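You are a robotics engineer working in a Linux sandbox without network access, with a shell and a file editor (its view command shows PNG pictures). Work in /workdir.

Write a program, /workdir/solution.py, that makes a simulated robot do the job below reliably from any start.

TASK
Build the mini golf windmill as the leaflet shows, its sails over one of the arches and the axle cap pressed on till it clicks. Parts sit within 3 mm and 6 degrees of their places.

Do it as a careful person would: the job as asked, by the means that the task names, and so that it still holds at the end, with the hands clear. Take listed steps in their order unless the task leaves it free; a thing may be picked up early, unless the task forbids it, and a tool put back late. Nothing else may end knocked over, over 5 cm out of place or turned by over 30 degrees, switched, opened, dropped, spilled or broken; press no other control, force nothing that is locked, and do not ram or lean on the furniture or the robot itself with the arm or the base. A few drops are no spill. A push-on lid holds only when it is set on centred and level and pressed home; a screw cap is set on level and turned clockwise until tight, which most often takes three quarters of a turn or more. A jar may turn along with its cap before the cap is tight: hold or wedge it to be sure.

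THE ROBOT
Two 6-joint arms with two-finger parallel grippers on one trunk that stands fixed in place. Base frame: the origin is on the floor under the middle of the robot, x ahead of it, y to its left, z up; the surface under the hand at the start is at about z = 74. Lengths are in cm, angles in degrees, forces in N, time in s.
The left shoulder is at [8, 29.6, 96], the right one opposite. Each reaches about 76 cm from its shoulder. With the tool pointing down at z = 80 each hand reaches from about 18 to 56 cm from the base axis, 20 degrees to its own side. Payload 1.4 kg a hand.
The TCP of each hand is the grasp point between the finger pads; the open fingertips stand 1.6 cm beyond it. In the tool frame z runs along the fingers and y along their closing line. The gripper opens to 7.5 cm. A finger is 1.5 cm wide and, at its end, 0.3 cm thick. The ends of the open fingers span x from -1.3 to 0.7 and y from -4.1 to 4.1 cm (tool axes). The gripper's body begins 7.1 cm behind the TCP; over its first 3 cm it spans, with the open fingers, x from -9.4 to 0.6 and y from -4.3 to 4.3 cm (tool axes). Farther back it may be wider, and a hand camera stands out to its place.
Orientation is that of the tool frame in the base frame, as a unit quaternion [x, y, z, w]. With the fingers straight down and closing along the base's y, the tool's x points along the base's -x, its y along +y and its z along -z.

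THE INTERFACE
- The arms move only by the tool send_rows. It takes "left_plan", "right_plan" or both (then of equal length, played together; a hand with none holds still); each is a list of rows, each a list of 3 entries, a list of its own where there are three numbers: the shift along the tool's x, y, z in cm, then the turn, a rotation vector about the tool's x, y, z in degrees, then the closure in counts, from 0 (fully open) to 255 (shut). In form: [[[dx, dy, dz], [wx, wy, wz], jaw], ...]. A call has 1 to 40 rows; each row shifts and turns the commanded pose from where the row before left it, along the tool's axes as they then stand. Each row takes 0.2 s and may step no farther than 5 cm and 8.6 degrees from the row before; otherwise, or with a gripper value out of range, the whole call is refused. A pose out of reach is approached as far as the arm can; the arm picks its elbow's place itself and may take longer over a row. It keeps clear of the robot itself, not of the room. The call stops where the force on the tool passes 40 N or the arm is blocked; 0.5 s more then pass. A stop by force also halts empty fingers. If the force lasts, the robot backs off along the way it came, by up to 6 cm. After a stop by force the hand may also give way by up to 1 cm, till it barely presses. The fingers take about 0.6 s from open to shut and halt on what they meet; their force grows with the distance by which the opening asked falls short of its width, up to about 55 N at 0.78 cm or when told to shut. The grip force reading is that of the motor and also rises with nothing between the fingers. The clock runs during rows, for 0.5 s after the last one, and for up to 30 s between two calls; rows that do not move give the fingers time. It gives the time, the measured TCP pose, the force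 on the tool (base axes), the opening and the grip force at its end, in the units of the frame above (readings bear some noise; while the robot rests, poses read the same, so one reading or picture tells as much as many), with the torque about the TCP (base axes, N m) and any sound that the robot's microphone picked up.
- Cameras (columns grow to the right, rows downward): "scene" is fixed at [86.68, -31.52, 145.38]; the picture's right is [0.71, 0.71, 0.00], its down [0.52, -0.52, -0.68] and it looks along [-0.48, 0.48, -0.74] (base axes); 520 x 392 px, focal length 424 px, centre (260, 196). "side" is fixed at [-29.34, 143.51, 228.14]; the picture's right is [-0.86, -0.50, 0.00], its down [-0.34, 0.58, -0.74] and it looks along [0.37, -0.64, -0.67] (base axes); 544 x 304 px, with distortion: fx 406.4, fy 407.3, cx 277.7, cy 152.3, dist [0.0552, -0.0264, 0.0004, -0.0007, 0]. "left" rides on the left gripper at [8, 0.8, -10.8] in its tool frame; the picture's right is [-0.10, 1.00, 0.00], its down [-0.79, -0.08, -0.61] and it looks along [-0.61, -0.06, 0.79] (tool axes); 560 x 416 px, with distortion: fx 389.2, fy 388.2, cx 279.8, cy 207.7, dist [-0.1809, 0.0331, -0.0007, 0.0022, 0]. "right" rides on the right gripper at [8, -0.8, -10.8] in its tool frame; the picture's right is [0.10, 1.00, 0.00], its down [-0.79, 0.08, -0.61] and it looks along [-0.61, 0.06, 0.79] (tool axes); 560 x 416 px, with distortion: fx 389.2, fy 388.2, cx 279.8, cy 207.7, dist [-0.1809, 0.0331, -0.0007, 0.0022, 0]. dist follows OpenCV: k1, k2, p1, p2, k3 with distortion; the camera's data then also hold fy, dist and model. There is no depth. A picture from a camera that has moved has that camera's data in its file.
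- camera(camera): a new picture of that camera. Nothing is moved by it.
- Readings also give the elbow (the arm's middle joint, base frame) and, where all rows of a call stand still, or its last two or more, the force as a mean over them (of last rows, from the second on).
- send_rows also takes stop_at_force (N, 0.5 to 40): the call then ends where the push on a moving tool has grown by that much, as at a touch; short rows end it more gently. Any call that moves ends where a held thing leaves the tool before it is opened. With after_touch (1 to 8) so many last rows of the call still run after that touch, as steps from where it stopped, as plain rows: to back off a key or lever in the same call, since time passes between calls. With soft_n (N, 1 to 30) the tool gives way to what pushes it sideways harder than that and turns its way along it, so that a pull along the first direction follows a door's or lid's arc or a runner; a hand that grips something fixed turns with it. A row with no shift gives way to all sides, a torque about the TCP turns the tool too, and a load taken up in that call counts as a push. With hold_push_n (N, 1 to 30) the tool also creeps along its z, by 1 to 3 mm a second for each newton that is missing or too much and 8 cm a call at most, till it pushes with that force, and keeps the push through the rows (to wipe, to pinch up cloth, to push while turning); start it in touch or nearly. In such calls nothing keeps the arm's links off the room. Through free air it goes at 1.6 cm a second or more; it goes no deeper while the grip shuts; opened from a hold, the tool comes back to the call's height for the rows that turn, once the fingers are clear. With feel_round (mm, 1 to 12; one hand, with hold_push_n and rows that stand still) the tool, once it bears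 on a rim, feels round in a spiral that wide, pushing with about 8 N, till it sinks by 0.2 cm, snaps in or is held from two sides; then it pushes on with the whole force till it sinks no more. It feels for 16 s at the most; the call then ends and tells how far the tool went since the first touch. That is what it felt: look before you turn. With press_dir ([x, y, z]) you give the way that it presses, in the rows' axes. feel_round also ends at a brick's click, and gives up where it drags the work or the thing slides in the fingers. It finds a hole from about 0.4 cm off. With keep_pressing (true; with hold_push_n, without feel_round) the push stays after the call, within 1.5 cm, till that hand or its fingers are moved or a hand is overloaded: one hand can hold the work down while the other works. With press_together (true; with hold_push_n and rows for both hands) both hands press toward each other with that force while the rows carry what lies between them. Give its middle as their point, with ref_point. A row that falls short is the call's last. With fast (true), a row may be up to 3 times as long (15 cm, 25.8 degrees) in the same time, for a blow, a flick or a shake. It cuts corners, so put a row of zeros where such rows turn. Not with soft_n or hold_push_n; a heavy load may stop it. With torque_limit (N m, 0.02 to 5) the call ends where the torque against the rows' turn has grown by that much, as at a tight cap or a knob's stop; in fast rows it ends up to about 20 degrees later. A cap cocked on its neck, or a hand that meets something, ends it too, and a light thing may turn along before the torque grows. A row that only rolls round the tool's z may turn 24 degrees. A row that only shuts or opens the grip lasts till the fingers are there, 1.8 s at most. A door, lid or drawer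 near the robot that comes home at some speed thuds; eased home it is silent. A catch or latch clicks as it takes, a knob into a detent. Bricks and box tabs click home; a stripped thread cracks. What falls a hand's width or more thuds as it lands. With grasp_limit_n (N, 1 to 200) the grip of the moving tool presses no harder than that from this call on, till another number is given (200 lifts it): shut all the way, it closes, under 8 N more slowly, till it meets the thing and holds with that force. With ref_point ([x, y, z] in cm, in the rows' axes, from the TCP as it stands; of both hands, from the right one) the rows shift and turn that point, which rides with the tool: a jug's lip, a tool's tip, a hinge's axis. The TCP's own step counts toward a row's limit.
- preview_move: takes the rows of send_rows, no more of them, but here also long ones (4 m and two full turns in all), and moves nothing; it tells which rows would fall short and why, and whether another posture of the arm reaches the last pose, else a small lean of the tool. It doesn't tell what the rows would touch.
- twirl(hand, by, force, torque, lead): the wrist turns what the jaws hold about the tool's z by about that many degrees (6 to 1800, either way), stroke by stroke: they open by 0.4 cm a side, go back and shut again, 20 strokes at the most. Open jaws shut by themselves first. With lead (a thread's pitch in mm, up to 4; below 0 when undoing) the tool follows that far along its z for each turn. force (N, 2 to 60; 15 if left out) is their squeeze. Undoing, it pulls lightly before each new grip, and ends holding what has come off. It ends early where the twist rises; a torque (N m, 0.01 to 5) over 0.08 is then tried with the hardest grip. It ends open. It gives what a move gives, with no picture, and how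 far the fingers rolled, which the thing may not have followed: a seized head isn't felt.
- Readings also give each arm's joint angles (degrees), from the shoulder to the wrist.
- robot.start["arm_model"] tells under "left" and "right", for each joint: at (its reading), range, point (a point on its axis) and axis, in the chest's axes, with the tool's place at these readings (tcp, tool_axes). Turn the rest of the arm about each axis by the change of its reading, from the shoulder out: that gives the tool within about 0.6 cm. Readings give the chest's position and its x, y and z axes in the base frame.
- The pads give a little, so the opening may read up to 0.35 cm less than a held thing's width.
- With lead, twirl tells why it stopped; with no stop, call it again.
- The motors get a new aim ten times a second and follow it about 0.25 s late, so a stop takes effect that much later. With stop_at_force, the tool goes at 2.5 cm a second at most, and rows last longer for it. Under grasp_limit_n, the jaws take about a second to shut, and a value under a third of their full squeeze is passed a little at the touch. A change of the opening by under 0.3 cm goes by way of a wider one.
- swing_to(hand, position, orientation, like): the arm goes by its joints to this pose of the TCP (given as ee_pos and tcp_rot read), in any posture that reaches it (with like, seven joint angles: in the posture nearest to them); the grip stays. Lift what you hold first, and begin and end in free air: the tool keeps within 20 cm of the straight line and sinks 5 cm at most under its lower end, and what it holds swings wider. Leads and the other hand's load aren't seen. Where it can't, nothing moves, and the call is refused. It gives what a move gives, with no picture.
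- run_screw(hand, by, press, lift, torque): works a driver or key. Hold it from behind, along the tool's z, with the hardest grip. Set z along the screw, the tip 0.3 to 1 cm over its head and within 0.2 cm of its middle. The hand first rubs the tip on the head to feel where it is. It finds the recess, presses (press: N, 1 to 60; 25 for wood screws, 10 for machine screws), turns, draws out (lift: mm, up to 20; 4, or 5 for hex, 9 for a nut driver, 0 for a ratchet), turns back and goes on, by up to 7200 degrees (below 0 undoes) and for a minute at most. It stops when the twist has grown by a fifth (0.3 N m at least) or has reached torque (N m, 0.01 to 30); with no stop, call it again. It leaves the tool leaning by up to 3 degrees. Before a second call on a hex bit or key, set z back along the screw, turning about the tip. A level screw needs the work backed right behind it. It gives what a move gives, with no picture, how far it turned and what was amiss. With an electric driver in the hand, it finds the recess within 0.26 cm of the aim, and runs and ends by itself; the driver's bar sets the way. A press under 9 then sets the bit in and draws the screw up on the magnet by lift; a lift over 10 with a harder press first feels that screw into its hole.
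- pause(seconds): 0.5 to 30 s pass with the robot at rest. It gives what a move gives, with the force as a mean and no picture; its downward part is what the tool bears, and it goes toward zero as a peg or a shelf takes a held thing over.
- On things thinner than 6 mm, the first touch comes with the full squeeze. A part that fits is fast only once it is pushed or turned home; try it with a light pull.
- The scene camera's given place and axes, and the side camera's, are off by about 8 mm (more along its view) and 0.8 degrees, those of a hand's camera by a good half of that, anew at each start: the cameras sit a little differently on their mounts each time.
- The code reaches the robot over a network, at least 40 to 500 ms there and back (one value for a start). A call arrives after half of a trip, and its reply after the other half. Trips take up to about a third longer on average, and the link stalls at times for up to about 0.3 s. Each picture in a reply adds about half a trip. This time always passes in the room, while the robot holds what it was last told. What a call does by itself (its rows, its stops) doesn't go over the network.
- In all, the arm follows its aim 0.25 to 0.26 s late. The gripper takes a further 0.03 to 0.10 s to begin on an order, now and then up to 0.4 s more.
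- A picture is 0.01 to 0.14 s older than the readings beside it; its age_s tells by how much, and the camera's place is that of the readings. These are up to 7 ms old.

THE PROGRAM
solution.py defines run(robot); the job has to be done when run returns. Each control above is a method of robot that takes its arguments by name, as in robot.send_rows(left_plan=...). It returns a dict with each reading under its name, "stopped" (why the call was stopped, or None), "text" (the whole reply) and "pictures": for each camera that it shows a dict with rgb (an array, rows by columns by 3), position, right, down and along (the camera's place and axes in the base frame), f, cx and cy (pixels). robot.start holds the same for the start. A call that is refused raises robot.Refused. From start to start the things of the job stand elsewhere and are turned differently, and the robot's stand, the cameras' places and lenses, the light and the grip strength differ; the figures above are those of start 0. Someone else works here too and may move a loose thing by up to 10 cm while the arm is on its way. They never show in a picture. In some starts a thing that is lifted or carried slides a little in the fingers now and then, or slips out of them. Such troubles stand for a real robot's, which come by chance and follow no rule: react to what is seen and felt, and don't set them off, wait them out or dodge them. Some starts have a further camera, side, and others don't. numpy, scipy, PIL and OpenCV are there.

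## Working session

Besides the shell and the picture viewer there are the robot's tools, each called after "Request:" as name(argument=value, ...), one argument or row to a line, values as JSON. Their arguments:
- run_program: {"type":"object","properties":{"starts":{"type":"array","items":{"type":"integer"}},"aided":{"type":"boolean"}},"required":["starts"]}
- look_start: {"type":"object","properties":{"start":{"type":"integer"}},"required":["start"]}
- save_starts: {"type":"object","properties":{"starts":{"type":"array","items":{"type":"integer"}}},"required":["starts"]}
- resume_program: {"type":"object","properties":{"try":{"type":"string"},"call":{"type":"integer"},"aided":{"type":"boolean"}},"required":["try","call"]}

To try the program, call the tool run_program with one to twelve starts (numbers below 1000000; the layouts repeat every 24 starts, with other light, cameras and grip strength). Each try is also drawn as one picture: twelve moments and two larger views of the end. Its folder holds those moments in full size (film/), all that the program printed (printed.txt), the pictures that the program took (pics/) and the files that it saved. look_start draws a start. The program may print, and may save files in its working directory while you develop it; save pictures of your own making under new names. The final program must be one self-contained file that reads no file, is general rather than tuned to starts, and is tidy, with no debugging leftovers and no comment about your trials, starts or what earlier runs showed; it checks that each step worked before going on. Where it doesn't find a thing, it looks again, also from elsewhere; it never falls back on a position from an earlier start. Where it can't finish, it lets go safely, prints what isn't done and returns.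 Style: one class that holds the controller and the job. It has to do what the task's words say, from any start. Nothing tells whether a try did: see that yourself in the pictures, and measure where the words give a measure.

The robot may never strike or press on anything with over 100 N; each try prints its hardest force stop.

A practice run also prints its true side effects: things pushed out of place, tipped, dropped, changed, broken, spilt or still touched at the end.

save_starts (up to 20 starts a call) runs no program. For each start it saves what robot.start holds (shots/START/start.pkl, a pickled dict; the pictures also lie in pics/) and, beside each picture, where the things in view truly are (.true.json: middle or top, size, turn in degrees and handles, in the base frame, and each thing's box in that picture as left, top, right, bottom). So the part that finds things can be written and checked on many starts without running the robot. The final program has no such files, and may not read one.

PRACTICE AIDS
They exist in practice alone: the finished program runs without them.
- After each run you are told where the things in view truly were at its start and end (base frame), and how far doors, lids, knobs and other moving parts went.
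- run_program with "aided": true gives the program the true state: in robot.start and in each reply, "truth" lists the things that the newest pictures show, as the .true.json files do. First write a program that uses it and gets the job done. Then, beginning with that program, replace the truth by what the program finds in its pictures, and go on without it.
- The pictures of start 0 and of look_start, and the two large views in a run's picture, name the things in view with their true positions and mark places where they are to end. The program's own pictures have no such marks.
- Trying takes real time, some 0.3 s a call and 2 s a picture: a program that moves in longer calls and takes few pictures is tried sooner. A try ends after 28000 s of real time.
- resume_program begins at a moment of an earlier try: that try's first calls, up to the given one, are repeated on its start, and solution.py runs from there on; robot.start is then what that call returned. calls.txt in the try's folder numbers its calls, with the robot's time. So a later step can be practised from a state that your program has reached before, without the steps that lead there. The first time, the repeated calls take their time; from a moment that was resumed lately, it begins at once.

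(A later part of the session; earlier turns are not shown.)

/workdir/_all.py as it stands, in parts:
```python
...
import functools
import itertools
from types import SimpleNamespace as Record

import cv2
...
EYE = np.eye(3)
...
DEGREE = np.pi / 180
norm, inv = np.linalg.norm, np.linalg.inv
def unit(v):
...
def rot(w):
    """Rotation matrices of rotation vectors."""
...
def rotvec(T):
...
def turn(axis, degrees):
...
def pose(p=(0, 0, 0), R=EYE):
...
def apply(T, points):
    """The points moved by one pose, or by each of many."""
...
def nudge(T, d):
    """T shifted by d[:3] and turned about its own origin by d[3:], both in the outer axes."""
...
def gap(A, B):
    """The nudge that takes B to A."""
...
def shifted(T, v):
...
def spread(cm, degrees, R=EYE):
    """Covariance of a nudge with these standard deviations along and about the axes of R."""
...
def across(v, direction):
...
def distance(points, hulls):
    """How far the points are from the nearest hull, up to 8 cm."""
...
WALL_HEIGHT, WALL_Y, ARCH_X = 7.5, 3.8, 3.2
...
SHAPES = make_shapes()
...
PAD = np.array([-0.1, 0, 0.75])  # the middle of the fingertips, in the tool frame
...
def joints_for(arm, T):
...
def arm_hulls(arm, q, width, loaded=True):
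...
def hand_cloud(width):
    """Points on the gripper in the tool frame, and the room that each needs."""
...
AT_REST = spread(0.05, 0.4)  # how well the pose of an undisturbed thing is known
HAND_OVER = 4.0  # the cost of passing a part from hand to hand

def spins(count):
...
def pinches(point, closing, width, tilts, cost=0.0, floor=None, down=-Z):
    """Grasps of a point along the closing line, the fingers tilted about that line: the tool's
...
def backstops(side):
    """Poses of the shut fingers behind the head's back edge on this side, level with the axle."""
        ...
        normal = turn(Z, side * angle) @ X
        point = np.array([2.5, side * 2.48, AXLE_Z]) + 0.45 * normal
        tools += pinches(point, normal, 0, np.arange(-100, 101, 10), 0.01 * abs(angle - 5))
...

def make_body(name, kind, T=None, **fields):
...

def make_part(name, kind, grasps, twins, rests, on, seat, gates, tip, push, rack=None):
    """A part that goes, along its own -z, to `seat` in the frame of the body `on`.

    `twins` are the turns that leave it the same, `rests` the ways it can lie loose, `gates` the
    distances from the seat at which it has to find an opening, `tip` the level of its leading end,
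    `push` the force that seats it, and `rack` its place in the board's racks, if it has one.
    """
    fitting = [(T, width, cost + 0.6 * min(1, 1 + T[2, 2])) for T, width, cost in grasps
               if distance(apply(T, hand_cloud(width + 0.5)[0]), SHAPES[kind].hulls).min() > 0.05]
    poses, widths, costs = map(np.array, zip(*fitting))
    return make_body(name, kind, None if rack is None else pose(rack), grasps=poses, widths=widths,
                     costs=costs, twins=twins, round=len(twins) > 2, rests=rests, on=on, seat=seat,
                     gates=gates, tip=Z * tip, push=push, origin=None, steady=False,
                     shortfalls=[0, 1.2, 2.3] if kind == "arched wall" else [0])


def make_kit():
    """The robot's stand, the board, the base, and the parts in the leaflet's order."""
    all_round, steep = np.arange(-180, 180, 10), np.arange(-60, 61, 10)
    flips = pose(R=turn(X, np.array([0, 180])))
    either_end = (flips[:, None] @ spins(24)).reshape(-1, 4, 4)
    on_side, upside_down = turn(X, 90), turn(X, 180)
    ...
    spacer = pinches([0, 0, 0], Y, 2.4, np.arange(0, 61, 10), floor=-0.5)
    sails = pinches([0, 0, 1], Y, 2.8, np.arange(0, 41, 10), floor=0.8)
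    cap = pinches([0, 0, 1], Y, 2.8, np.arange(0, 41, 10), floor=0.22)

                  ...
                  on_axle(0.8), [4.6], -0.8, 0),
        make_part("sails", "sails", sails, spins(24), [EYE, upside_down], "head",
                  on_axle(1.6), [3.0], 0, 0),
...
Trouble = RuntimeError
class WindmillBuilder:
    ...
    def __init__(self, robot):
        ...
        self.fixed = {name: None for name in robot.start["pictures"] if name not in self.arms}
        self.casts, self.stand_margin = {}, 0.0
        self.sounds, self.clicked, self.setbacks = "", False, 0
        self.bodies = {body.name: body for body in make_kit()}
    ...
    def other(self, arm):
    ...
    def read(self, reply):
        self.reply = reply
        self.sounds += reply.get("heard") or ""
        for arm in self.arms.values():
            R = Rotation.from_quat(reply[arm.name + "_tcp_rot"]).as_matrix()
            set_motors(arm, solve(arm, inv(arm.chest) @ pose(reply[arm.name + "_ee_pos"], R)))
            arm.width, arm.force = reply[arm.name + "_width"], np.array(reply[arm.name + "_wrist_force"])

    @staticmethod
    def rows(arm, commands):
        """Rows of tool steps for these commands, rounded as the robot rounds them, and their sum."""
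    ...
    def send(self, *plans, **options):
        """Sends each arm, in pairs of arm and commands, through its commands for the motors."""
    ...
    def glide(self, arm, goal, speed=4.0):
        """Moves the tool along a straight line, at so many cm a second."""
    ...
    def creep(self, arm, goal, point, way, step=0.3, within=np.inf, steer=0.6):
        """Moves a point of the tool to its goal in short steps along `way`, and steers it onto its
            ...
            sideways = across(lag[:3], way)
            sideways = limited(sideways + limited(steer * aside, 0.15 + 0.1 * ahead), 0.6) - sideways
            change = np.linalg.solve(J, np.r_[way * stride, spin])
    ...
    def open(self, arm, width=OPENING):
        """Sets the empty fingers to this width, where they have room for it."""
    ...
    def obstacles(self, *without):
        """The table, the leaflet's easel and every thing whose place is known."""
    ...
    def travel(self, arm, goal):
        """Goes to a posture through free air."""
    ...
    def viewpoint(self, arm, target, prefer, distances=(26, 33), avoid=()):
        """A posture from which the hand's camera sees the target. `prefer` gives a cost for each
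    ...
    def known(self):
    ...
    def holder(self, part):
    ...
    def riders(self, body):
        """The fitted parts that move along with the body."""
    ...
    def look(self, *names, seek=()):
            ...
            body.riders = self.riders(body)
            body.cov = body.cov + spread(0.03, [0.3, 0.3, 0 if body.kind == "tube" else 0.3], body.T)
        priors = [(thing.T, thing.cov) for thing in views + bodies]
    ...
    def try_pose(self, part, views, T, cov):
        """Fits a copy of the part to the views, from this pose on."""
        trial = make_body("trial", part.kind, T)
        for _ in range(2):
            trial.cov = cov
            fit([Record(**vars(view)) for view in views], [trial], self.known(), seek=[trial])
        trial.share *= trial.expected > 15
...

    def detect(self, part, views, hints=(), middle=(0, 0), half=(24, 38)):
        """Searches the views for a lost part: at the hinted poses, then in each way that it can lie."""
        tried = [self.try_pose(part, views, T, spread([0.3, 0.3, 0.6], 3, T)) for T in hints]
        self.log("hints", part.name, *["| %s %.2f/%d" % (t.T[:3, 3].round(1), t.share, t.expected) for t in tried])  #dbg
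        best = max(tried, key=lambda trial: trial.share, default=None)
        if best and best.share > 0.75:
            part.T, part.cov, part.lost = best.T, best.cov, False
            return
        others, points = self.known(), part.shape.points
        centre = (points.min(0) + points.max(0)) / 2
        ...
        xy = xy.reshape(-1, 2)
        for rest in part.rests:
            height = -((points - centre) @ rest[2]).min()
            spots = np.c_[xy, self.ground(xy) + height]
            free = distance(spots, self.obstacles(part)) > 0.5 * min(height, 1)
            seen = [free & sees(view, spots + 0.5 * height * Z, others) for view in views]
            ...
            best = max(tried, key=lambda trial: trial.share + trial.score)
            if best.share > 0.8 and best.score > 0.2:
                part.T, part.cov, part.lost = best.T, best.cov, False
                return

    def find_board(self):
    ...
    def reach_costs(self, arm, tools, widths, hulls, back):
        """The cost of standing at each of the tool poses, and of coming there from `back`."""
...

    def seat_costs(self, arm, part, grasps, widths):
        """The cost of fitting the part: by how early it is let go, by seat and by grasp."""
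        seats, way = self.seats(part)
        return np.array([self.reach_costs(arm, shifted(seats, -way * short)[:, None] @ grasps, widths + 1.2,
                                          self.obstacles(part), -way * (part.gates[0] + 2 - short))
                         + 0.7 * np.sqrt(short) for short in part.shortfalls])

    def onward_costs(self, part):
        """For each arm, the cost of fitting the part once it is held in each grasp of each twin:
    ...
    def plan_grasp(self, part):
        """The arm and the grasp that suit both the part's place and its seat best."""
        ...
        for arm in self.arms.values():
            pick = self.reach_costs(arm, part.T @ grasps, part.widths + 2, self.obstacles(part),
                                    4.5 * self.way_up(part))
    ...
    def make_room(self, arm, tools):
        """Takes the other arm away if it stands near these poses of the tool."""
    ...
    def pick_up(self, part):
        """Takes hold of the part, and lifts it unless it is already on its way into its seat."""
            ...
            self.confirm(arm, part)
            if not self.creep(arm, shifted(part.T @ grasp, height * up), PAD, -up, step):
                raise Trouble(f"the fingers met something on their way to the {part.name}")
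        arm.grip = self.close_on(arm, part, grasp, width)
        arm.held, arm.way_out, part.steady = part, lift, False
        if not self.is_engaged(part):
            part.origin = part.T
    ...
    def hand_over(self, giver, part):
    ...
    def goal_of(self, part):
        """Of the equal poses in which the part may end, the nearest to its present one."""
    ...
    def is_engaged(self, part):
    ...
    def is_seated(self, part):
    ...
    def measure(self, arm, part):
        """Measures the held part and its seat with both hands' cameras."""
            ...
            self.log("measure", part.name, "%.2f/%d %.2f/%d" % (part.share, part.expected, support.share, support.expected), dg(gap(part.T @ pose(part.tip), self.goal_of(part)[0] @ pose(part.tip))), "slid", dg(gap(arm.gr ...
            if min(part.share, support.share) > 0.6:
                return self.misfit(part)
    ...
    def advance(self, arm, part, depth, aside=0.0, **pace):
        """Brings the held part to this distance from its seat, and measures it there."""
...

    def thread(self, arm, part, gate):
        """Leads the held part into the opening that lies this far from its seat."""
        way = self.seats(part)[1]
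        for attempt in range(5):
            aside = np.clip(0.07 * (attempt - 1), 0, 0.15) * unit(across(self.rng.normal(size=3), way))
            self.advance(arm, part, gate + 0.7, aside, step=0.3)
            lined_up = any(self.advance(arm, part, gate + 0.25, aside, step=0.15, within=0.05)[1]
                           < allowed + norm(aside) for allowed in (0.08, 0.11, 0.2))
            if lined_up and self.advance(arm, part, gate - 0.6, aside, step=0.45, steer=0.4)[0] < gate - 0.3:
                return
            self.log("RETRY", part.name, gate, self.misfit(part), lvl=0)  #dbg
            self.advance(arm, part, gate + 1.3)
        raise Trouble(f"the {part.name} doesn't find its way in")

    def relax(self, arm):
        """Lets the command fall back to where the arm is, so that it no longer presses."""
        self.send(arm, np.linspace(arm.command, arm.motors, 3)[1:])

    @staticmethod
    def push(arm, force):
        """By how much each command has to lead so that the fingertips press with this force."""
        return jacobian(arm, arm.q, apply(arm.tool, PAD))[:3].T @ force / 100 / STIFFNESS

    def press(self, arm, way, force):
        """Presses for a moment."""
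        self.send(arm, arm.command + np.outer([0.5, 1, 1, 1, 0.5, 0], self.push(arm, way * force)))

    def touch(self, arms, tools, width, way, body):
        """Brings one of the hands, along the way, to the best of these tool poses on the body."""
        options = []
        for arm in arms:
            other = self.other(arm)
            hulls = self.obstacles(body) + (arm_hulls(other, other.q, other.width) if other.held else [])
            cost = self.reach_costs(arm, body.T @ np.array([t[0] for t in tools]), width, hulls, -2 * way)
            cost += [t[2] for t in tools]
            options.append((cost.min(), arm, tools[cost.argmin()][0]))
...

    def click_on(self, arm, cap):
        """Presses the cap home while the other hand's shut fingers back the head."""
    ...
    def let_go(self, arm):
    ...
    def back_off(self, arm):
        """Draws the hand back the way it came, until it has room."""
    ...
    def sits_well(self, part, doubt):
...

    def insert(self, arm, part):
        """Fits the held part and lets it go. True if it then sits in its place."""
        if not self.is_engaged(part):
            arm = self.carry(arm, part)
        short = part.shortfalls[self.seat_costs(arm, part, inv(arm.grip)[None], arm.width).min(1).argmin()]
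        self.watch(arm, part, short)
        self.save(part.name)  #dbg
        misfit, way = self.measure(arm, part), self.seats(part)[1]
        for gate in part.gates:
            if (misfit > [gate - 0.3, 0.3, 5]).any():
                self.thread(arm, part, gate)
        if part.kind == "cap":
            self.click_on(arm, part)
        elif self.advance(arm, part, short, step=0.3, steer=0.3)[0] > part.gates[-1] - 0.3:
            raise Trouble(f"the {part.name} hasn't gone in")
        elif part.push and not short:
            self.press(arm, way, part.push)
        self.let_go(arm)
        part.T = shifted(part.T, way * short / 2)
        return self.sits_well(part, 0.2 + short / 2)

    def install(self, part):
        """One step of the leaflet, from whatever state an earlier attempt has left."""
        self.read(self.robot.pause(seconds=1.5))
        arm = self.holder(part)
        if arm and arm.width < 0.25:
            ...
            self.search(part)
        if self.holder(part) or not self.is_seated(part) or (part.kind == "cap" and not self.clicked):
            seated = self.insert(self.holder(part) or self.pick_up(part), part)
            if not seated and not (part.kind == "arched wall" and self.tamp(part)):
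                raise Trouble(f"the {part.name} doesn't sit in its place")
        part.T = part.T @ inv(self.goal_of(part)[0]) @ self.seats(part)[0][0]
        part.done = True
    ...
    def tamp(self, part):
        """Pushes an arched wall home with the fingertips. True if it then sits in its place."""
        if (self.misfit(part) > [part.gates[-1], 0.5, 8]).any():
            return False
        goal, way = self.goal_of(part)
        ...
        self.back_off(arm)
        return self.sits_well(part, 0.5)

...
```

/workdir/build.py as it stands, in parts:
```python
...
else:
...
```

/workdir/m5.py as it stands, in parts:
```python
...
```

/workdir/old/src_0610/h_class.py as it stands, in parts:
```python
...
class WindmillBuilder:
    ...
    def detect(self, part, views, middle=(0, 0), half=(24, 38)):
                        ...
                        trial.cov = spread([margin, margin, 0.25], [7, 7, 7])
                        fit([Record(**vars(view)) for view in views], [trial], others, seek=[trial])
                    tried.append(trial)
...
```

```bash
cd /workdir; cat > t17.py <<'EOF'
exec(open('dev.py').read())
self=b=state('023_start48/state_trouble_191.pkl');giver=b.arms['left'];part=giver.held
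seats,way=b.seats(part)
for a in b.arms.values():
  for lean,short in ((3,2.3),(5,2.6),(7,2.8)):
    S=seats[0]@pose(Z*(short+4),turn(Y,-lean))@pose(-4*Z)@part.twins
    d=self.reach_costs(a, S[:, None] @ part.grasps, part.widths + 1.2,self.obstacles(part), -way * (9.5 - short))
    c=d.min(0)+part.costs
    print(a.name,lean,np.isfinite(c).sum())
    for i in np.argsort(c)[:4]:
        print('   %.2f'%c[i],apply(part.grasps[i],PAD),part.grasps[i][1:3,2],(joints_for(a,shifted(S[d[:,i].argmin()],Z*7)@part.grasps[i])/DEGREE).round())
EOF
python3 t17.py
```

```text
left 3 11
   2.06 [0.  2.2 6.9] [ 0.91 -0.41] [-9. 68. 27. 64. 64. 70.]
   2.17 [0.  2.2 6.9] [ 0.93 -0.36] [-9. 65. 34. 58. 67. 68.]
   2.25 [0.  4.9 6.7] [ 0.91 -0.41] [-12.  66.  31.  56.  63.  64.]
   2.31 [0.  4.9 6.7] [ 0.93 -0.36] [-12.  64.  38.  50.  66.  62.]
left 5 31
   1.58 [0.  2.2 6.9] [ 0.89 -0.45] [-10.  65.  31.  62.  61.  70.]
   1.66 [0.  2.2 6.9] [ 0.87 -0.5 ] [-11.  67.  25.  67.  58.  71.]
   1.67 [0.  2.2 6.9] [ 0.91 -0.41] [-9. 63. 36. 58. 64. 70.]
   1.84 [0.  0.  6.9] [-0.89 -0.45] [-8. 66. 28. 68. 62. 75.]
left 7 77
   1.21 [0.  0.  6.4] [-0.84 -0.54] [-9. 63. 32. 66. 55. 75.]
   1.21 [0.  0.  6.4] [ 0.84 -0.54] [-9. 63. 32. 66. 55. 75.]
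   1.22 [0.  0.  6.4] [-0.81 -0.59] [-10.  65.  27.  70.  52.  75.]
   1.22 [0.  0.  6.4] [ 0.81 -0.59] [-10.  65.  27.  70.  52.  75.]
right 3 16
   1.81 [0.  4.9 6.7] [-0.93 -0.36] [ 21.  64.  39.  34. -60. -46.]
   1.83 [0.  2.2 6.9] [-0.95 -0.31] [ 23.  65.  39.  25. -61. -39.]
   1.85 [0.  2.2 6.9] [-0.97 -0.26] [ 22.  64.  46.  16. -63. -35.]
   1.91 [0.  4.9 6.7] [-0.95 -0.31] [ 20.  62.  45.  25. -62. -42.]
right 5 27
   1.60 [0.  2.2 6.9] [-0.93 -0.36] [ 23.  65.  36.  31. -58. -43.]
   1.62 [0.  2.2 6.9] [-0.95 -0.31] [ 23.  63.  43.  22. -60. -40.]
   1.67 [0.  4.9 6.7] [-0.93 -0.36] [ 21.  62.  43.  30. -59. -46.]
   1.68 [0.  4.9 6.7] [-0.91 -0.41] [ 21.  64.  37.  38. -57. -49.]
right 7 33
   1.42 [0.  2.2 6.9] [-0.93 -0.36] [ 24.  63.  41.  27. -57. -44.]
   1.46 [0.  2.2 6.9] [-0.91 -0.41] [ 24.  65.  34.  35. -54. -46.]
   1.48 [0.  2.2 6.9] [-0.95 -0.31] [ 23.  61.  47.  20. -59. -41.]
   1.53 [0.  4.9 6.7] [-0.91 -0.41] [ 22.  61.  42.  34. -56. -49.]
```

```bash
cd /workdir; cat > e3.py <<'EOF'
from ed import *
rep('''HAND_OVER = 4.0  #''','''# How much a thing may shift (cm) and turn (degrees) unnoticed between two looks, in its own axes.
PLAY = {"base": ([0.03, 0.03, 0.003], [0.02, 0.02, 0.3]), "tube": (0.03, [0.3, 0.3, 0]),
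        "head": (0.03, [0.3, 0.3, 0.8]), "sails": (0.05, [0.8, 0.8, 1.5])}
HAND_OVER = 4.0  #''')
rep('''spread(0.03, [0.3, 0.3, 0 if body.kind == "tube" else 0.3], body.T)''','''spread(*PLAY.get(body.kind, (0.03, 0.3)), body.T)''')
rep("+ 0.45 * normal","+ 0.68 * normal")
fun('make_part','''
def make_part(name, kind, grasps, twins, rests, on, seat, gates, tip, push, rack=None):
    """A part that goes, along its own -z, to `seat` in the frame of the body `on`.

    `twins` are the turns that leave it the same, `rests` the ways it can lie loose, `gates` the
    distances from the seat at which it has to find an opening, `tip` the level of its leading end,
    `push` the force that seats it, and `rack` its place in the board's racks, if it has one.
    """
    fitting = [(T, width, cost + 0.6 * min(1, 1 + T[2, 2])) for T, width, cost in grasps
               if distance(apply(T, hand_cloud(width + 0.5)[0]), SHAPES[kind].hulls).min() > 0.05]
    poses, widths, costs = map(np.array, zip(*fitting))
    # An arched wall slides home by itself, so an arm at the end of its reach may let it go short of
    # its seat, and leaning toward the robot as far as the slots allow.
    releases = [(0, 0, 0)] + [(1.2, 0, 0.7), (2.2, 0, 1), (2.4, 4, 1.4), (2.7, 6.5, 2.2)] * (kind == "arched wall")
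    return make_body(name, kind, None if rack is None else pose(rack), grasps=poses, widths=widths,
                     costs=costs, twins=twins, round=len(twins) > 2, rests=rests, on=on, seat=seat,
                     ends=spins(24) if kind == "sails" else twins,
                     gates=gates, tip=Z * tip, push=push, origin=None, steady=False, short=0, slant=pose(),
                     releases=[(short, pose(4 * Z, turn(Y, -lean)) @ pose(-4 * Z), cost)
                               for short, lean, cost in releases])
''')
rep('''    sails = pinches([0, 0, 1], Y, 2.8, np.arange(0, 41, 10), floor=0.8)
''','''    sails = [grasp for R in turn(Z, np.array([47, 57]))  # the hand's camera looks between two sails
             for grasp in pinches([0, 0, 1], R @ Y, 2.8, np.arange(0, 41, 10), floor=0.8)]
''')
rep('sails, spins(24), [EYE, upside_down]','sails, spins(4), [EYE, upside_down]')
rep('floor=0.22)','floor=0.3)')
rep('''0.15 + 0.1 * ahead), 0.6) - sideways''','''0.15 + 0.1 * ahead), DEGREE * norm(J[:3, 1])) - sideways''')
fun('seats','''
    def seat_of(self, part):
        """Where the part is to end. What goes onto the plain walls follows their top edges."""
        seat = self.bodies[part.on].T @ part.seat
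        if part.kind in ("arched wall", "deck"):
            base, first, second = (apply(body.T, WALL_HEIGHT * Z) for body in [self.base] + self.parts[:2])
            return shifted(seat, (first + second) / 2 - base)
        return seat

    def seats(self, part):
        """The equal poses that the part may make for, and the way in which it goes there."""
        seat = self.seat_of(part)
        return seat @ (part.slant if self.holder(part) else pose()) @ part.ends, -seat[:3, 2]
''')
fun('seat_costs','''
    def seat_costs(self, arm, part, grasps, widths):
        """The cost of fitting the part: by the way it is let go, by end pose and by grasp."""
        seat, hulls = self.seat_of(part), self.obstacles(part)
        return np.array([cost + self.reach_costs(arm, (seat @ pose(short * Z) @ slant @ part.ends)[:, None] @ grasps,
                                                 widths + 1.2, hulls, seat[:3, 2] * (part.gates[0] + 2 - short))
                         for short, slant, cost in part.releases])
''')
rep('''self.reach_costs(arm, part.T @ grasps, part.widths + 2,''','''self.reach_costs(arm, shifted(part.T, 0.15 * Z) @ grasps, part.widths + 2,''')
rep('''            if not self.creep(arm, shifted(part.T @ grasp, height * up), PAD, -up, step):
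                raise Trouble(f"the fingers met something on their way to the {part.name}")
        arm.grip''','''            if not self.creep(arm, shifted(part.T @ grasp, height * up), PAD, -up, step):
                self.relax(arm)
                if norm(gap(part.T @ grasp, arm.tool)[:3]) > 0.5:
                    raise Trouble(f"the fingers met something on their way to the {part.name}")
        arm.grip''')
fun('carry','''
    def choose_end(self, arm, part):
        """Settles how the held part will be let go. Gives the pose to make for, and the cost."""
        cost = self.seat_costs(arm, part, inv(arm.grip)[None], arm.width)
        release, end, _ = np.unravel_index(cost.argmin(), cost.shape)
        part.short, part.slant, _ = part.releases[release]
        self.log("end", part.name, cost.min((1, 2)))  #dbg
        return self.seats(part)[0][end], cost.min()

    def carry(self, arm, part):
        """Brings the part before its seat. Gives the arm that then holds it."""
        for hand_overs in range(4):
            end, cost = self.choose_end(arm, part)
            if self.is_engaged(part):
                return arm
            if cost < HAND_OVER + 3 + hand_overs:
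                tools = shifted(end @ inv(arm.grip), np.outer([0, part.gates[0] + 2], -self.seats(part)[1]))
                self.make_room(arm, tools)
                self.travel(arm, joints_for(arm, tools[1]))
                return arm
            arm = self.hand_over(arm, part)
        raise Trouble(f"the {part.name} lies badly in the fingers")
''')
fun('watch','''
    def watch(self, arm, part, stray):
        """Sets the other hand's camera where it sees from the side how the part goes in, or from
        somewhat elsewhere if it is to `stray`."""
        (goal, way), other = self.goal_of(part), self.other(arm)
        tool = shifted(goal, -way * part.short) @ inv(arm.grip)
        target = apply(goal, part.tip) - way * min(part.gates[0] + 1, 6)
        side = unit(np.cross(way, apply(tool, arm.mount[:3, 3]) - target))
        side = unit(side + 0.6 * stray * unit(across(self.rng.normal(size=3), side)))
        posture = np.where(np.isfinite(joints_for(arm, tool)).all(), joints_for(arm, tool), arm.q)
        self.open(other)
        self.travel(other, self.viewpoint(other, target, lambda back: 3 * (1 - abs(back @ side)),
                                          avoid=arm_hulls(arm, posture, arm.width)))
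        self.log("observer", other.name, unit((other.tool @ other.mount)[:3, 3] - target), "side", side)  #dbg
        self.save(part.name + " again" * bool(stray))  #dbg
        return self.measure(arm, part)
''')
rep('''            if min(part.share, support.share) > 0.6:''','''            if part.share > 0.6 and support.share > (0.65 if doubt == 1 else 0.5):''')
fun('thread','''
    def thread(self, arm, part, gate):
        """Leads the held part into the opening that lies this far from its seat."""
        way = self.seats(part)[1]
        for attempt in range(5):
            aside = np.clip(0.07 * (attempt - 1), 0, 0.15) * unit(across(self.rng.normal(size=3), way))
            if self.advance(arm, part, gate + 0.7, aside, step=0.3)[2] > 2:
                self.glide(arm, shifted(self.goal_of(part)[0], -way * (gate + 0.9)) @ inv(arm.grip), speed=1)
                self.measure(arm, part)
            lined_up = any(self.advance(arm, part, gate + 0.25, aside, step=0.15, within=0.05)[1]
                           < allowed + norm(aside) for allowed in (0.08, 0.11, 0.2))
            if lined_up and self.advance(arm, part, gate - 0.6, aside, step=0.45, steer=0.4)[0] < gate - 0.3:
                return
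            self.log("RETRY", part.name, gate, self.misfit(part), lvl=0)  #dbg
            self.advance(arm, part, gate + 1.5)
            if attempt % 2 == 0:
                self.watch(arm, part, stray=True)
        raise Trouble(f"the {part.name} doesn't find its way in")

    def skew(self):
        """The turn about the tower that would bring the axle straight over the arch."""
        return rotvec(inv(self.bodies["head"].T) @ self.base.T)[2]

    def straighten(self, arm, part):
        """Turns the head straight by the held part on its axle."""
        head = self.bodies[part.on]
        for allowed in (1, 1.3, 1.6):
            if abs(self.skew()) > allowed * DEGREE:
                self.log("STRAIGHTEN", part.name, self.skew() / DEGREE)  #dbg
                move = head.T @ pose(R=rot(Z * self.skew())) @ inv(head.T)
                for body in [head] + self.riders(head):
                    body.T = move @ body.T
                self.glide(arm, move @ arm.tool, speed=0.5)
                self.measure(arm, part)
''')
fun('click_on','''
    def squeeze(self, arm, helper, way):
        """Presses both hands toward each other, ever harder till a sound is heard, and eases off."""
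        line = unit(apply(helper.tool, PAD) - apply(arm.tool, PAD))
        start = arm.tool[:3, 3]
        for force in range(3, 61, 3):
            self.send(arm, arm.command + np.outer([1.5, 3], self.push(arm, line)),
                      helper, helper.command + np.outer([1.5, 3], self.push(helper, -line)))
            self.log("squeeze", force, arm.force, helper.force, arm.tool[:3, 3], helper.tool[:3, 3])  #dbg
            if self.clicked or -arm.force @ way > 28 or norm(arm.tool[:3, 3] - start) > 0.6 + 0.02 * force:
                break
        for _ in range(2):
            self.send(arm, np.linspace(arm.command, arm.motors, 4)[1:],
                      helper, np.linspace(helper.command, helper.motors, 4)[1:])
            self.log("squeeze", 0, arm.force, helper.force, arm.tool[:3, 3], helper.tool[:3, 3])  #dbg

    def click_on(self, arm, cap):
        """Presses the cap home while the other hand's shut fingers back the head."""
        head, way, helper = self.bodies[cap.on], self.seats(cap)[1], self.other(arm)
        self.touch([helper], backstops(helper.side), 0, -way, head)
        self.creep(arm, shifted(self.goal_of(cap)[0], -0.2 * way) @ inv(arm.grip), PAD, way, steer=0.3)
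        self.squeeze(arm, helper, way)
        if not self.clicked:
            self.back_off(helper)
            raise Trouble("the cap didn't click")
''')
rep('''        self.sounds += reply.get("heard") or ""
''','''        for sound in re.findall(r"snap|click|pop", reply.get("heard") or ""):
            self.clicked = sound != "pop" and self.bodies["sails"].done
''')
rep("import itertools\n","import itertools\nimport re\n")
rep('''self.casts, self.stand_margin = {}, 0.0
        self.sounds, self.clicked, self.setbacks = "", False, 0''','''self.casts, self.stand_margin, self.clicked, self.setbacks = {}, 0.0, False, 0''')
fun('insert','''
    def insert(self, arm, part):
        """Fits the held part and lets it go. True if it then sits in its place."""
        arm = self.carry(arm, part)
        misfit, way = self.watch(arm, part, stray=self.setbacks > 0), self.seats(part)[1]
        for gate in part.gates:
            if (misfit > [gate - 0.3, 0.3, 3]).any() and not self.clicked:
                self.thread(arm, part, gate)
        if part.on == "head":
            self.straighten(arm, part)
        if part.kind != "cap":
            if self.advance(arm, part, part.short, step=0.3, steer=0.3)[0] > part.gates[-1] - 0.3:
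                raise Trouble(f"the {part.name} hasn't gone in")
            if part.push and not part.short:
                self.press(arm, way, part.push)
        elif not self.clicked:
            self.click_on(arm, part)
        self.let_go(arm)
        self.back_off(self.other(arm))
        part.T = shifted(self.goal_of(part)[0], -way * part.short / 2) if part.short else part.T
        return self.sits_well(part, 0.2 + part.short / 2)

    def is_finished(self, part):
        return self.is_seated(part) and (part.kind != "cap" or (self.clicked and abs(self.skew()) < 2.2 * DEGREE))
''')
rep('''        if self.holder(part) or not self.is_seated(part) or (part.kind == "cap" and not self.clicked):
            seated = self.insert(self.holder(part) or self.pick_up(part), part)
            if not seated and not (part.kind == "arched wall" and self.tamp(part)):
                raise Trouble(f"the {part.name} doesn't sit in its place")
''','''        if self.holder(part) or not self.is_finished(part):
            if not self.insert(self.holder(part) or self.pick_up(part), part) and part.kind == "arched wall":
                self.tamp(part)
            if not self.is_finished(part):
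                raise Trouble(f"the {part.name} doesn't sit as it should")
''')
rep('''        """Pushes an arched wall home with the fingertips. True if it then sits in its place."""
        if (self.misfit(part) > [part.gates[-1], 0.5, 8]).any():
            return False''','''        """Pushes an arched wall home with the fingertips, if it has got stuck in its slots."""
        if (self.misfit(part) > [part.gates[-1], 0.8, 10]).any():
            return''')
rep('''        return self.sits_well(part, 0.5)''','''        self.sits_well(part, 0.5)''')
rep('''    def detect(self, part, views, hints=(), middle=(0, 0), half=(24, 38)):
        """Searches the views for a lost part: at the hinted poses, then in each way that it can lie."""
        tried = [self.try_pose(part, views, T, spread([0.3, 0.3, 0.6], 3, T)) for T in hints]
        self.log("hints", part.name, *["| %s %.2f/%d" % (t.T[:3, 3].round(1), t.share, t.expected) for t in tried])  #dbg
        best = max(tried, key=lambda trial: trial.share, default=None)
        if best and best.share > 0.75:
            part.T, part.cov, part.lost = best.T, best.cov, False
            return
''','''    def recognise(self, part, views, hints):
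        """Searches the views for the part near each of these poses."""
        tried = [self.try_pose(part, views, T, spread([0.3, 0.3, 0.6], 3, T)) for T in hints]
        self.log("hints", part.name, *["| %s %.2f/%d" % (t.T[:3, 3].round(1), t.share, t.expected) for t in tried])  #dbg
        best = max(tried, key=lambda trial: trial.share, default=None)
        if best and best.share > 0.75:
            part.T, part.cov, part.lost = best.T, best.cov, False

    def detect(self, part, views, hints=(), middle=(0, 0), half=(24, 38)):
        """Searches the views for a lost part: at the hinted poses, then in each way that it can lie."""
        self.recognise(part, views, hints)
''')
rep('''        for rest in part.rests:
            height''','''        for rest in part.rests:
            if not part.lost:
                break
            height''')
rep('''            if best.share > 0.8 and best.score > 0.2:
                part.T, part.cov, part.lost = best.T, best.cov, False
                return
''','''            if best.share > 0.5 and best.score > 0.2:
                if best.share < 0.88:  # it may lean on something
                    tilts = np.c_[np.zeros((6, 3)), turn(Z, np.arange(6) * 60) @ X * min(0.45, 1.3 / size)]
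                    leaning = shifted(nudge(best.T @ pose(centre), tilts), 0.3 * Z) @ pose(-centre)
                    tried = [self.try_pose(part, views, T, spread(margin, 7)) for T in leaning]
                    best = max(tried + [best], key=lambda trial: trial.share)
                    self.log("leaning", *["| %s %.2f/%d" % (t.T[:3, 3].round(1), t.share, t.expected) for t in tried])  #dbg
                if best.share > 0.8:
                    part.T, part.cov, part.lost = best.T, best.cov, False
''')
rep('''[trial], self.known(), seek=[trial])''','''[trial], others, seek=[trial])''')
rep('''        trial = make_body("trial", part.kind, T)
        for _ in range(2):
            trial.cov = cov''','''        trial, others = make_body("trial", part.kind, T), [body for body in self.known() if body is not part]
        for _ in range(2):
            trial.cov = cov''')
rep('''        for arm in self.arms.values():
            if arm.held:
                arm.grip = inv(arm.tool) @ arm.held.T
''','''        for arm in self.arms.values():
            if arm.held:
                arm.grip = inv(arm.tool) @ arm.held.T
        sails = self.bodies["sails"]
        if sails.done and sails.share < 0.6 and sails.expected > 60:  # they turn freely
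            self.recognise(sails, views, sails.T @ spins(48)[:12])
''')
EOF
python3 e3.py;  python3 t3.py 0 4 7 3; python3 - <<'EOF'
exec(open('/workdir/dev.py').read())
b=state('023_start48/state_second_plain_wall_done.pkl');_L.echo=1;b.plan_grasp(b.parts[2])
EOF
grep STATE runs/023_start48/log.txt | head -5
```

```text
 0 [49.  9.] 12s l 40  0.2  l 30  0.1  l 42  3.1  l 36  1.0  l 50  0.8  l 40  0.3  l 40  0.3  l 10  0.3  r 10  0.1  r 10  0.1 
 4 [49.  4.] 11s l 40  0.3  l 30  0.2  l 42  3.3  l 42  0.8  r 40  0.3  l 40  0.2  l 50  0.3  r 10  0.2  r 10  0.1  l  0  0.3 
 7 [49. -6.] 10s l 40  1.4  l 40  0.3  r 66  2.9  r 42  0.8  r 40  0.2  r 40  0.2  r 50  0.3  r 10  0.4  r 10  0.1  r 10  0.1 
 3 [44.  4.] 12s l 30  0.2  l 30  0.1  l 45  1.1  l 21  0.5  r 40  0.2  l 30  0.2  l 40  0.2  r 10  0.3  r 20  0.1  l 10  0.4 
[288, 288, 672, 672, 284, 44, 72, 14, 20, 10]
plan first arched wall left 5.00 = 0.36 + 4.64 best 0.06 3.26 [0.  0.  6.9] [ 0.   -0.71 -0.71]
plan first arched wall right inf = inf + inf best inf 3.20 [0.  0.  6.4] [ 0.   -0.93  0.36]
1   72    20 STATE first plain wall call 72 t 96.4
1  106    21 STATE first plain wall done call 106 t 120.9
1  132    22 STATE second plain wall call 132 t 156.4
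1  169    23 STATE second plain wall done call 169 t 182.9
1  191    26 STATE trouble 191 call 191 t 213.6
```

```bash
cd /workdir; python3 - <<'EOF'
exec(open('/workdir/dev.py').read())
b=self=state('023_start48/state_second_plain_wall_done.pkl');part=b.parts[2];arm=b.arms['left']
grasps=part.twins[:, None] @ part.grasps;on=b.onward_costs(part)['left']
pick=self.reach_costs(arm, shifted(part.T, 0.15 * Z) @ grasps, part.widths + 2, self.obstacles(part),4.5*Z)
for i in np.argsort(on[0])[:40:3]:
    q=joints_for(arm,part.T@grasps[:,i]);print('%.2f'%on[0,i],apply(part.grasps[i],PAD)[1:],part.grasps[i][1:3,2],pick[:,i],(q/DEGREE).round().tolist())
EOF
python3 build.py m5.py runs/023_start48/state_second_plain_wall_done.pkl
```

```text
3.26 [2.2 6.9] [ 0.91 -0.41] [inf inf] [[-18.0, 56.0, 77.0, 82.0, -61.0, -127.0], [16.0, 54.0, 79.0, 79.0, 61.0, 125.0]]
3.59 [2.2 6.9] [ 0.87 -0.5 ] [ inf 3.05] [[-16.0, 51.0, 82.0, 74.0, -56.0, -119.0], [14.0, 50.0, 84.0, 71.0, 57.0, 117.0]]
3.67 [0.  6.4] [-0.84 -0.54] [inf inf] [[16.0, 50.0, 82.0, 72.0, 53.0, 118.0], [-18.0, 51.0, 80.0, 75.0, -53.0, -120.0]]
3.67 [0.  6.4] [ 0.87 -0.5 ] [inf inf] [[-19.0, 54.0, 78.0, 78.0, -55.0, -124.0], [17.0, 52.0, 80.0, 76.0, 55.0, 122.0]]
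3.77 [0.  6.9] [-0.89 -0.45] [inf inf] [[18.0, 54.0, 77.0, 80.0, 57.0, 125.0], [-20.0, 56.0, 75.0, 83.0, -57.0, -128.0]]
3.82 [0.  6.4] [ 0.89 -0.45] [inf inf] [[-20.0, 56.0, 75.0, 83.0, -57.0, -128.0], [18.0, 55.0, 77.0, 80.0, 57.0, 125.0]]
3.88 [2.2 6.9] [-0.78 -0.63] [1.58  inf] [[24.0, 62.0, 73.0, 73.0, 45.0, -55.0], [-26.0, 63.0, 70.0, 76.0, -44.0, 53.0]]
3.93 [0.  6.4] [-0.91 -0.41] [inf inf] [[19.0, 58.0, 75.0, 84.0, 59.0, 130.0], [-20.0, 59.0, 73.0, 87.0, -59.0, -132.0]]
3.95 [0.  6.9] [-0.91 -0.41] [inf inf] [[19.0, 57.0, 75.0, 85.0, 59.0, 130.0], [-20.0, 58.0, 72.0, 88.0, -59.0, -132.0]]
3.96 [0.  6.9] [-0.93 -0.36] [inf inf] [[19.0, 60.0, 72.0, 90.0, 61.0, 134.0], [-21.0, 61.0, 70.0, 93.0, -61.0, -136.0]]
4.05 [2.2 6.9] [-0.87 -0.5 ] [inf inf] [[20.0, 55.0, 75.0, 82.0, 54.0, 126.0], [-22.0, 56.0, 73.0, 85.0, -54.0, -128.0]]
4.14 [4.9 6.7] [ 0.97 -0.26] [inf inf] [[-16.0, 62.0, 74.0, 90.0, -68.0, -137.0], [14.0, 60.0, 76.0, 87.0, 69.0, 134.0]]
4.46 [0.  6.9] [-0.95 -0.31] [inf inf] [[20.0, 63.0, 69.0, 95.0, 63.0, 139.0], [-22.0, 65.0, 66.0, 98.0, -62.0, -142.0]]
4.52 [0.  6.4] [-0.93 -0.36] [inf inf] [[19.0, 60.0, 72.0, 89.0, 61.0, 134.0], [-21.0, 62.0, 70.0, 92.0, -61.0, -136.0]]
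```

Request:
resume_program(
  try="023_start48",
  call=169,
)

```text
start 48: the program ran to its end; ended at 212 s after 20 calls; force stops 0; side effects: mill arch2 is still touched; picture: runs/024_start48/film.png
truly, at the start (base frame, cm): plain mill wall middle [57.0, 32.0, 80.0], turned 0.0 degrees; arched mill wall middle [38.5, 29.0, 78.7], turned -90.0 degrees; plain mill wall middle [57.0, 26.0, 80.0], turned 0.0 degrees; arched mill wall middle [44.5, 29.0, 78.7], turned -90.0 degrees; mill deck middle [58.0, -10.5, 76.0], turned -90.0 degrees; tower tube middle [32.1, 30.2, 78.8], turned -145.0 degrees; mill head middle [39.2, 10.5, 78.9], turned -90.0 degrees; cork spacer middle [29.3, 22.8, 74.8], turned 83.0 degrees; sail cross middle [41.7, -12.0, 75.5], turned -84.0 degrees; yellow axle cap middle [36.2, 0.1, 75.2], turned -117.0 degrees; green long-sleeved shirt middle [48.1, 50.1, 76.6], its own corners (two of the hem, then the upper outer ends) [[43.5, 49.5, 74.3], [43.0, 53.9, 74.1], [50.6, 56.2, 75.6], [56.0, 46.5, 74.4]], the middle of its top edge [51.4, 59.9, 74.2], 17% lying open; red t-shirt middle [45.2, -33.0, 76.2], its own corners (two of the hem, then the upper outer ends) [[40.1, -35.4, 74.3], [45.6, -32.4, 74.2], [48.4, -39.2, 74.1], [40.8, -21.5, 74.1]], the middle of its top edge [49.7, -29.5, 74.2], 22% lying open; windmill base middle [55.5, 9.0, 75.5], turned -90.0 degrees; windmill work board middle [49.0, 9.0, 75.5], turned -90.0 degrees
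truly, at the end (base frame, cm): plain mill wall middle [55.6, 12.8, 80.2], turned 0.0 degrees; arched mill wall middle [38.5, 29.0, 78.7], turned -90.0 degrees; plain mill wall middle [55.6, 5.2, 80.2], turned 0.0 degrees; arched mill wall middle [44.6, 29.0, 82.6], turned -90.0 degrees; mill deck middle [58.0, -10.5, 76.0], turned -90.0 degrees; tower tube middle [32.1, 30.2, 78.8], turned -145.0 degrees; mill head middle [39.2, 10.5, 78.9], turned -90.0 degrees; cork spacer middle [29.3, 22.8, 74.8], turned 83.0 degrees; sail cross middle [41.7, -12.0, 75.5], turned -84.0 degrees; yellow axle cap middle [36.2, 0.1, 75.2], turned -117.0 degrees; windmill work board middle [49.0, 9.0, 75.5], turned -90.0 degrees; green long-sleeved shirt middle [48.1, 50.1, 76.6], its own corners (two of the hem, then the upper outer ends) [[43.5, 49.5, 74.3], [43.0, 53.9, 74.1], [50.6, 56.2, 75.6], [56.0, 46.5, 74.4]], the middle of its top edge [51.4, 59.9, 74.2], 17% lying open; windmill base middle [55.5, 9.0, 75.5], turned -90.0 degrees; red t-shirt middle [45.2, -33.0, 76.2], its own corners (two of the hem, then the upper outer ends) [[40.1, -35.4, 74.3], [45.6, -32.4, 74.2], [48.4, -39.2, 74.1], [40.8, -21.5, 74.1]], the middle of its top edge [49.7, -29.5, 74.2], 22% lying open; windmill leaflet middle [75.4, 8.2, 87.3], turned -89.0 degrees; folded t-shirt middle [71.1, -30.0, 77.1], turned -89.0 degrees
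Setback: the first arched wall lies badly in the fingers
~~~~~~~~~~~~~~~~^^^^^^^^^^^^^
  File "solution.py", line 1533, in plan_meeting
    raise Trouble(f"the {part.name} lies badly in the fingers")
RuntimeError: the first arched wall lies badly in the fingers

During handling of the above exception, another exception occurred:

Traceback (most recent call last):
  File "solution.py", line 1921, in run
    main(b)
    ~~~~^^^
  File "solution.py", line 1929, in main
    b.build()
    ~~~~~~~^^
  File "solution.py", line 1845, in build
    if not part.done and not self.persist(7, self.install, part):
                             ~~~~~~~~~~~~^^^^^^^^^^^^^^^^^^^^^^^
  File "solution.py", line 1838, in persist
    self.save("trouble %d" % _L.n)  #dbg
    ~~~~~~~~~^^^^^^^^^^^^^^^^^^^^^
  File "solution.py", line 1896, in _save
    _pk.dump((st, fx, {p.name: (p.T, p.cov, p.done, p.lost, getattr(p, 'origin', None)) for p in self.bodies.values()}, _L.O), open("state_%s.pkl" % tag.replace(" ", "_"), "wb"))
    ~~~~~~~~^^^^^^^^^^^^^^^^^^^^^^^^^^^^^^^^^^^^^^^^^^^^^^^^^^^^^^^^^^^^^^^^^^^^^^^^^^^^^^^^^^^^^^^^^^^^^^^^^^^^^^^^^^^^^^^^^^^^^^^^^^^^^^^^^^^^^^^^^^^^^^^^^^^^^^^^^^^^^^^^^^^^^^
AttributeError: Can't get local object 'main.<locals>.<lambda>'
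```

```bash
cd /workdir; python3 - <<'EOF'
from ed import *
rep('''releases = [(0, 0, 0)] + [(1.2, 0, 0.7), (2.2, 0, 1), (2.4, 4, 1.4), (2.7, 6.5, 2.2)] * (kind == "arched wall")''',
'''early = [(1.2, 0, 0.7), (2.2, 3, 1.1), (2.7, 6.5, 1.6), (3.1, 10, 2.3)]
    releases = [(0, 0, 0)] + early * (kind == "arched wall")''')
EOF
cat > m5.py <<'EOF'
def main(b):
    if RESUME: WindmillBuilder.survey = lambda self: None
    if STOP: b.parts = b.parts[:STOP]
    b.build()
    print("t", b.reply["t"], "cpu %.0f" % (_tm.process_time() - _L.t0))
STOP = 0
EOF
cat > build.py <<'EOF'
import sys,glob
src=''.join(open(f).read() for f in sorted(glob.glob('/workdir/src/*.py')))
if sys.argv[1]=='final': src=''.join(l for l in src.splitlines(True) if not l.rstrip().endswith('#dbg'))
else:
    src+=open('dbg.py').read()+open(sys.argv[1]).read()
    if len(sys.argv)>2: src+='\nRESUME=%r\n'%('/workdir/'+sys.argv[2])
    if len(sys.argv)>3: src+='STOP=%s\n'%sys.argv[3]
compile(src,'solution.py','exec');open('solution.py','w').write(src)
EOF
python3 - <<'EOF'
exec(open('/workdir/dev.py').read())
b=state('023_start48/state_second_plain_wall_done.pkl');_L.echo=1;b.plan_grasp(b.parts[2])
EOF
python3 build.py m5.py runs/023_start48/state_second_plain_wall_done.pkl
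```

```text
plan first arched wall left 3.61 = 0.11 + 3.50 best 0.06 2.99 [0.  0.  6.4] [-0.   -0.5  -0.87]
plan first arched wall right inf = inf + inf best inf 3.07 [0.  0.  6.4] [ 0.   -0.93  0.36]
```

Request:
resume_program(
  try="023_start48",
  call=169,
)

```text
start 48: the program ran to its end; ended at 855 s after 666 calls; force stops 0; side effects: none; picture: runs/025_start48/film.png
truly, at the start (base frame, cm): plain mill wall middle [57.0, 32.0, 80.0], turned 0.0 degrees; arched mill wall middle [38.5, 29.0, 78.7], turned -90.0 degrees; plain mill wall middle [57.0, 26.0, 80.0], turned 0.0 degrees; arched mill wall middle [44.5, 29.0, 78.7], turned -90.0 degrees; mill deck middle [58.0, -10.5, 76.0], turned -90.0 degrees; tower tube middle [32.1, 30.2, 78.8], turned -145.0 degrees; mill head middle [39.2, 10.5, 78.9], turned -90.0 degrees; cork spacer middle [29.3, 22.8, 74.8], turned 83.0 degrees; sail cross middle [41.7, -12.0, 75.5], turned -84.0 degrees; yellow axle cap middle [36.2, 0.1, 75.2], turned -117.0 degrees; green long-sleeved shirt middle [48.1, 50.1, 76.6], its own corners (two of the hem, then the upper outer ends) [[43.5, 49.5, 74.3], [43.0, 53.9, 74.1], [50.6, 56.2, 75.6], [56.0, 46.5, 74.4]], the middle of its top edge [51.4, 59.9, 74.2], 17% lying open; red t-shirt middle [45.2, -33.0, 76.2], its own corners (two of the hem, then the upper outer ends) [[40.1, -35.4, 74.3], [45.6, -32.4, 74.2], [48.4, -39.2, 74.1], [40.8, -21.5, 74.1]], the middle of its top edge [49.7, -29.5, 74.2], 22% lying open; windmill base middle [55.5, 9.0, 75.5], turned -90.0 degrees; windmill work board middle [49.0, 9.0, 75.5], turned -90.0 degrees
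truly, at the end (base frame, cm): plain mill wall middle [55.6, 12.8, 80.2], turned 0.0 degrees; arched mill wall middle [52.4, 9.0, 80.1], turned -90.0 degrees; plain mill wall middle [55.6, 5.2, 80.2], turned 0.0 degrees; arched mill wall middle [58.8, 8.9, 80.1], turned -90.0 degrees; mill deck middle [55.7, 9.0, 85.3], turned -90.0 degrees; tower tube middle [55.7, 9.1, 89.0], turned -163.0 degrees; mill head middle [53.5, 9.0, 95.3], turned -89.0 degrees; cork spacer middle [52.5, 9.0, 95.4], turned 91.0 degrees; sail cross middle [50.7, 8.9, 95.4], turned 91.0 degrees; yellow axle cap middle [49.0, 8.9, 95.5], turned 91.0 degrees; red t-shirt middle [45.2, -33.0, 76.2], its own corners (two of the hem, then the upper outer ends) [[40.1, -35.4, 74.3], [45.6, -32.4, 74.2], [48.4, -39.2, 74.1], [40.8, -21.5, 74.1]], the middle of its top edge [49.7, -29.5, 74.2], 22% lying open; green long-sleeved shirt middle [48.1, 50.1, 76.6], its own corners (two of the hem, then the upper outer ends) [[43.5, 49.5, 74.3], [43.0, 53.9, 74.1], [50.6, 56.2, 75.6], [56.0, 46.5, 74.4]], the middle of its top edge [51.4, 59.9, 74.2], 17% lying open; windmill work board middle [49.0, 9.0, 75.5], turned -90.0 degrees; windmill base middle [55.5, 9.0, 75.5], turned -90.0 degrees; folded t-shirt middle [71.1, -30.0, 77.1], turned -89.0 degrees
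RETRY first arched wall 7.5 [7.72 0.21 5.16]
FOUND sails [ 2.45  0.17 21.42] True [0.23 0.07 0.81]
SOUND heard: snap
The windmill is built.
t 854.9 cpu 31
```

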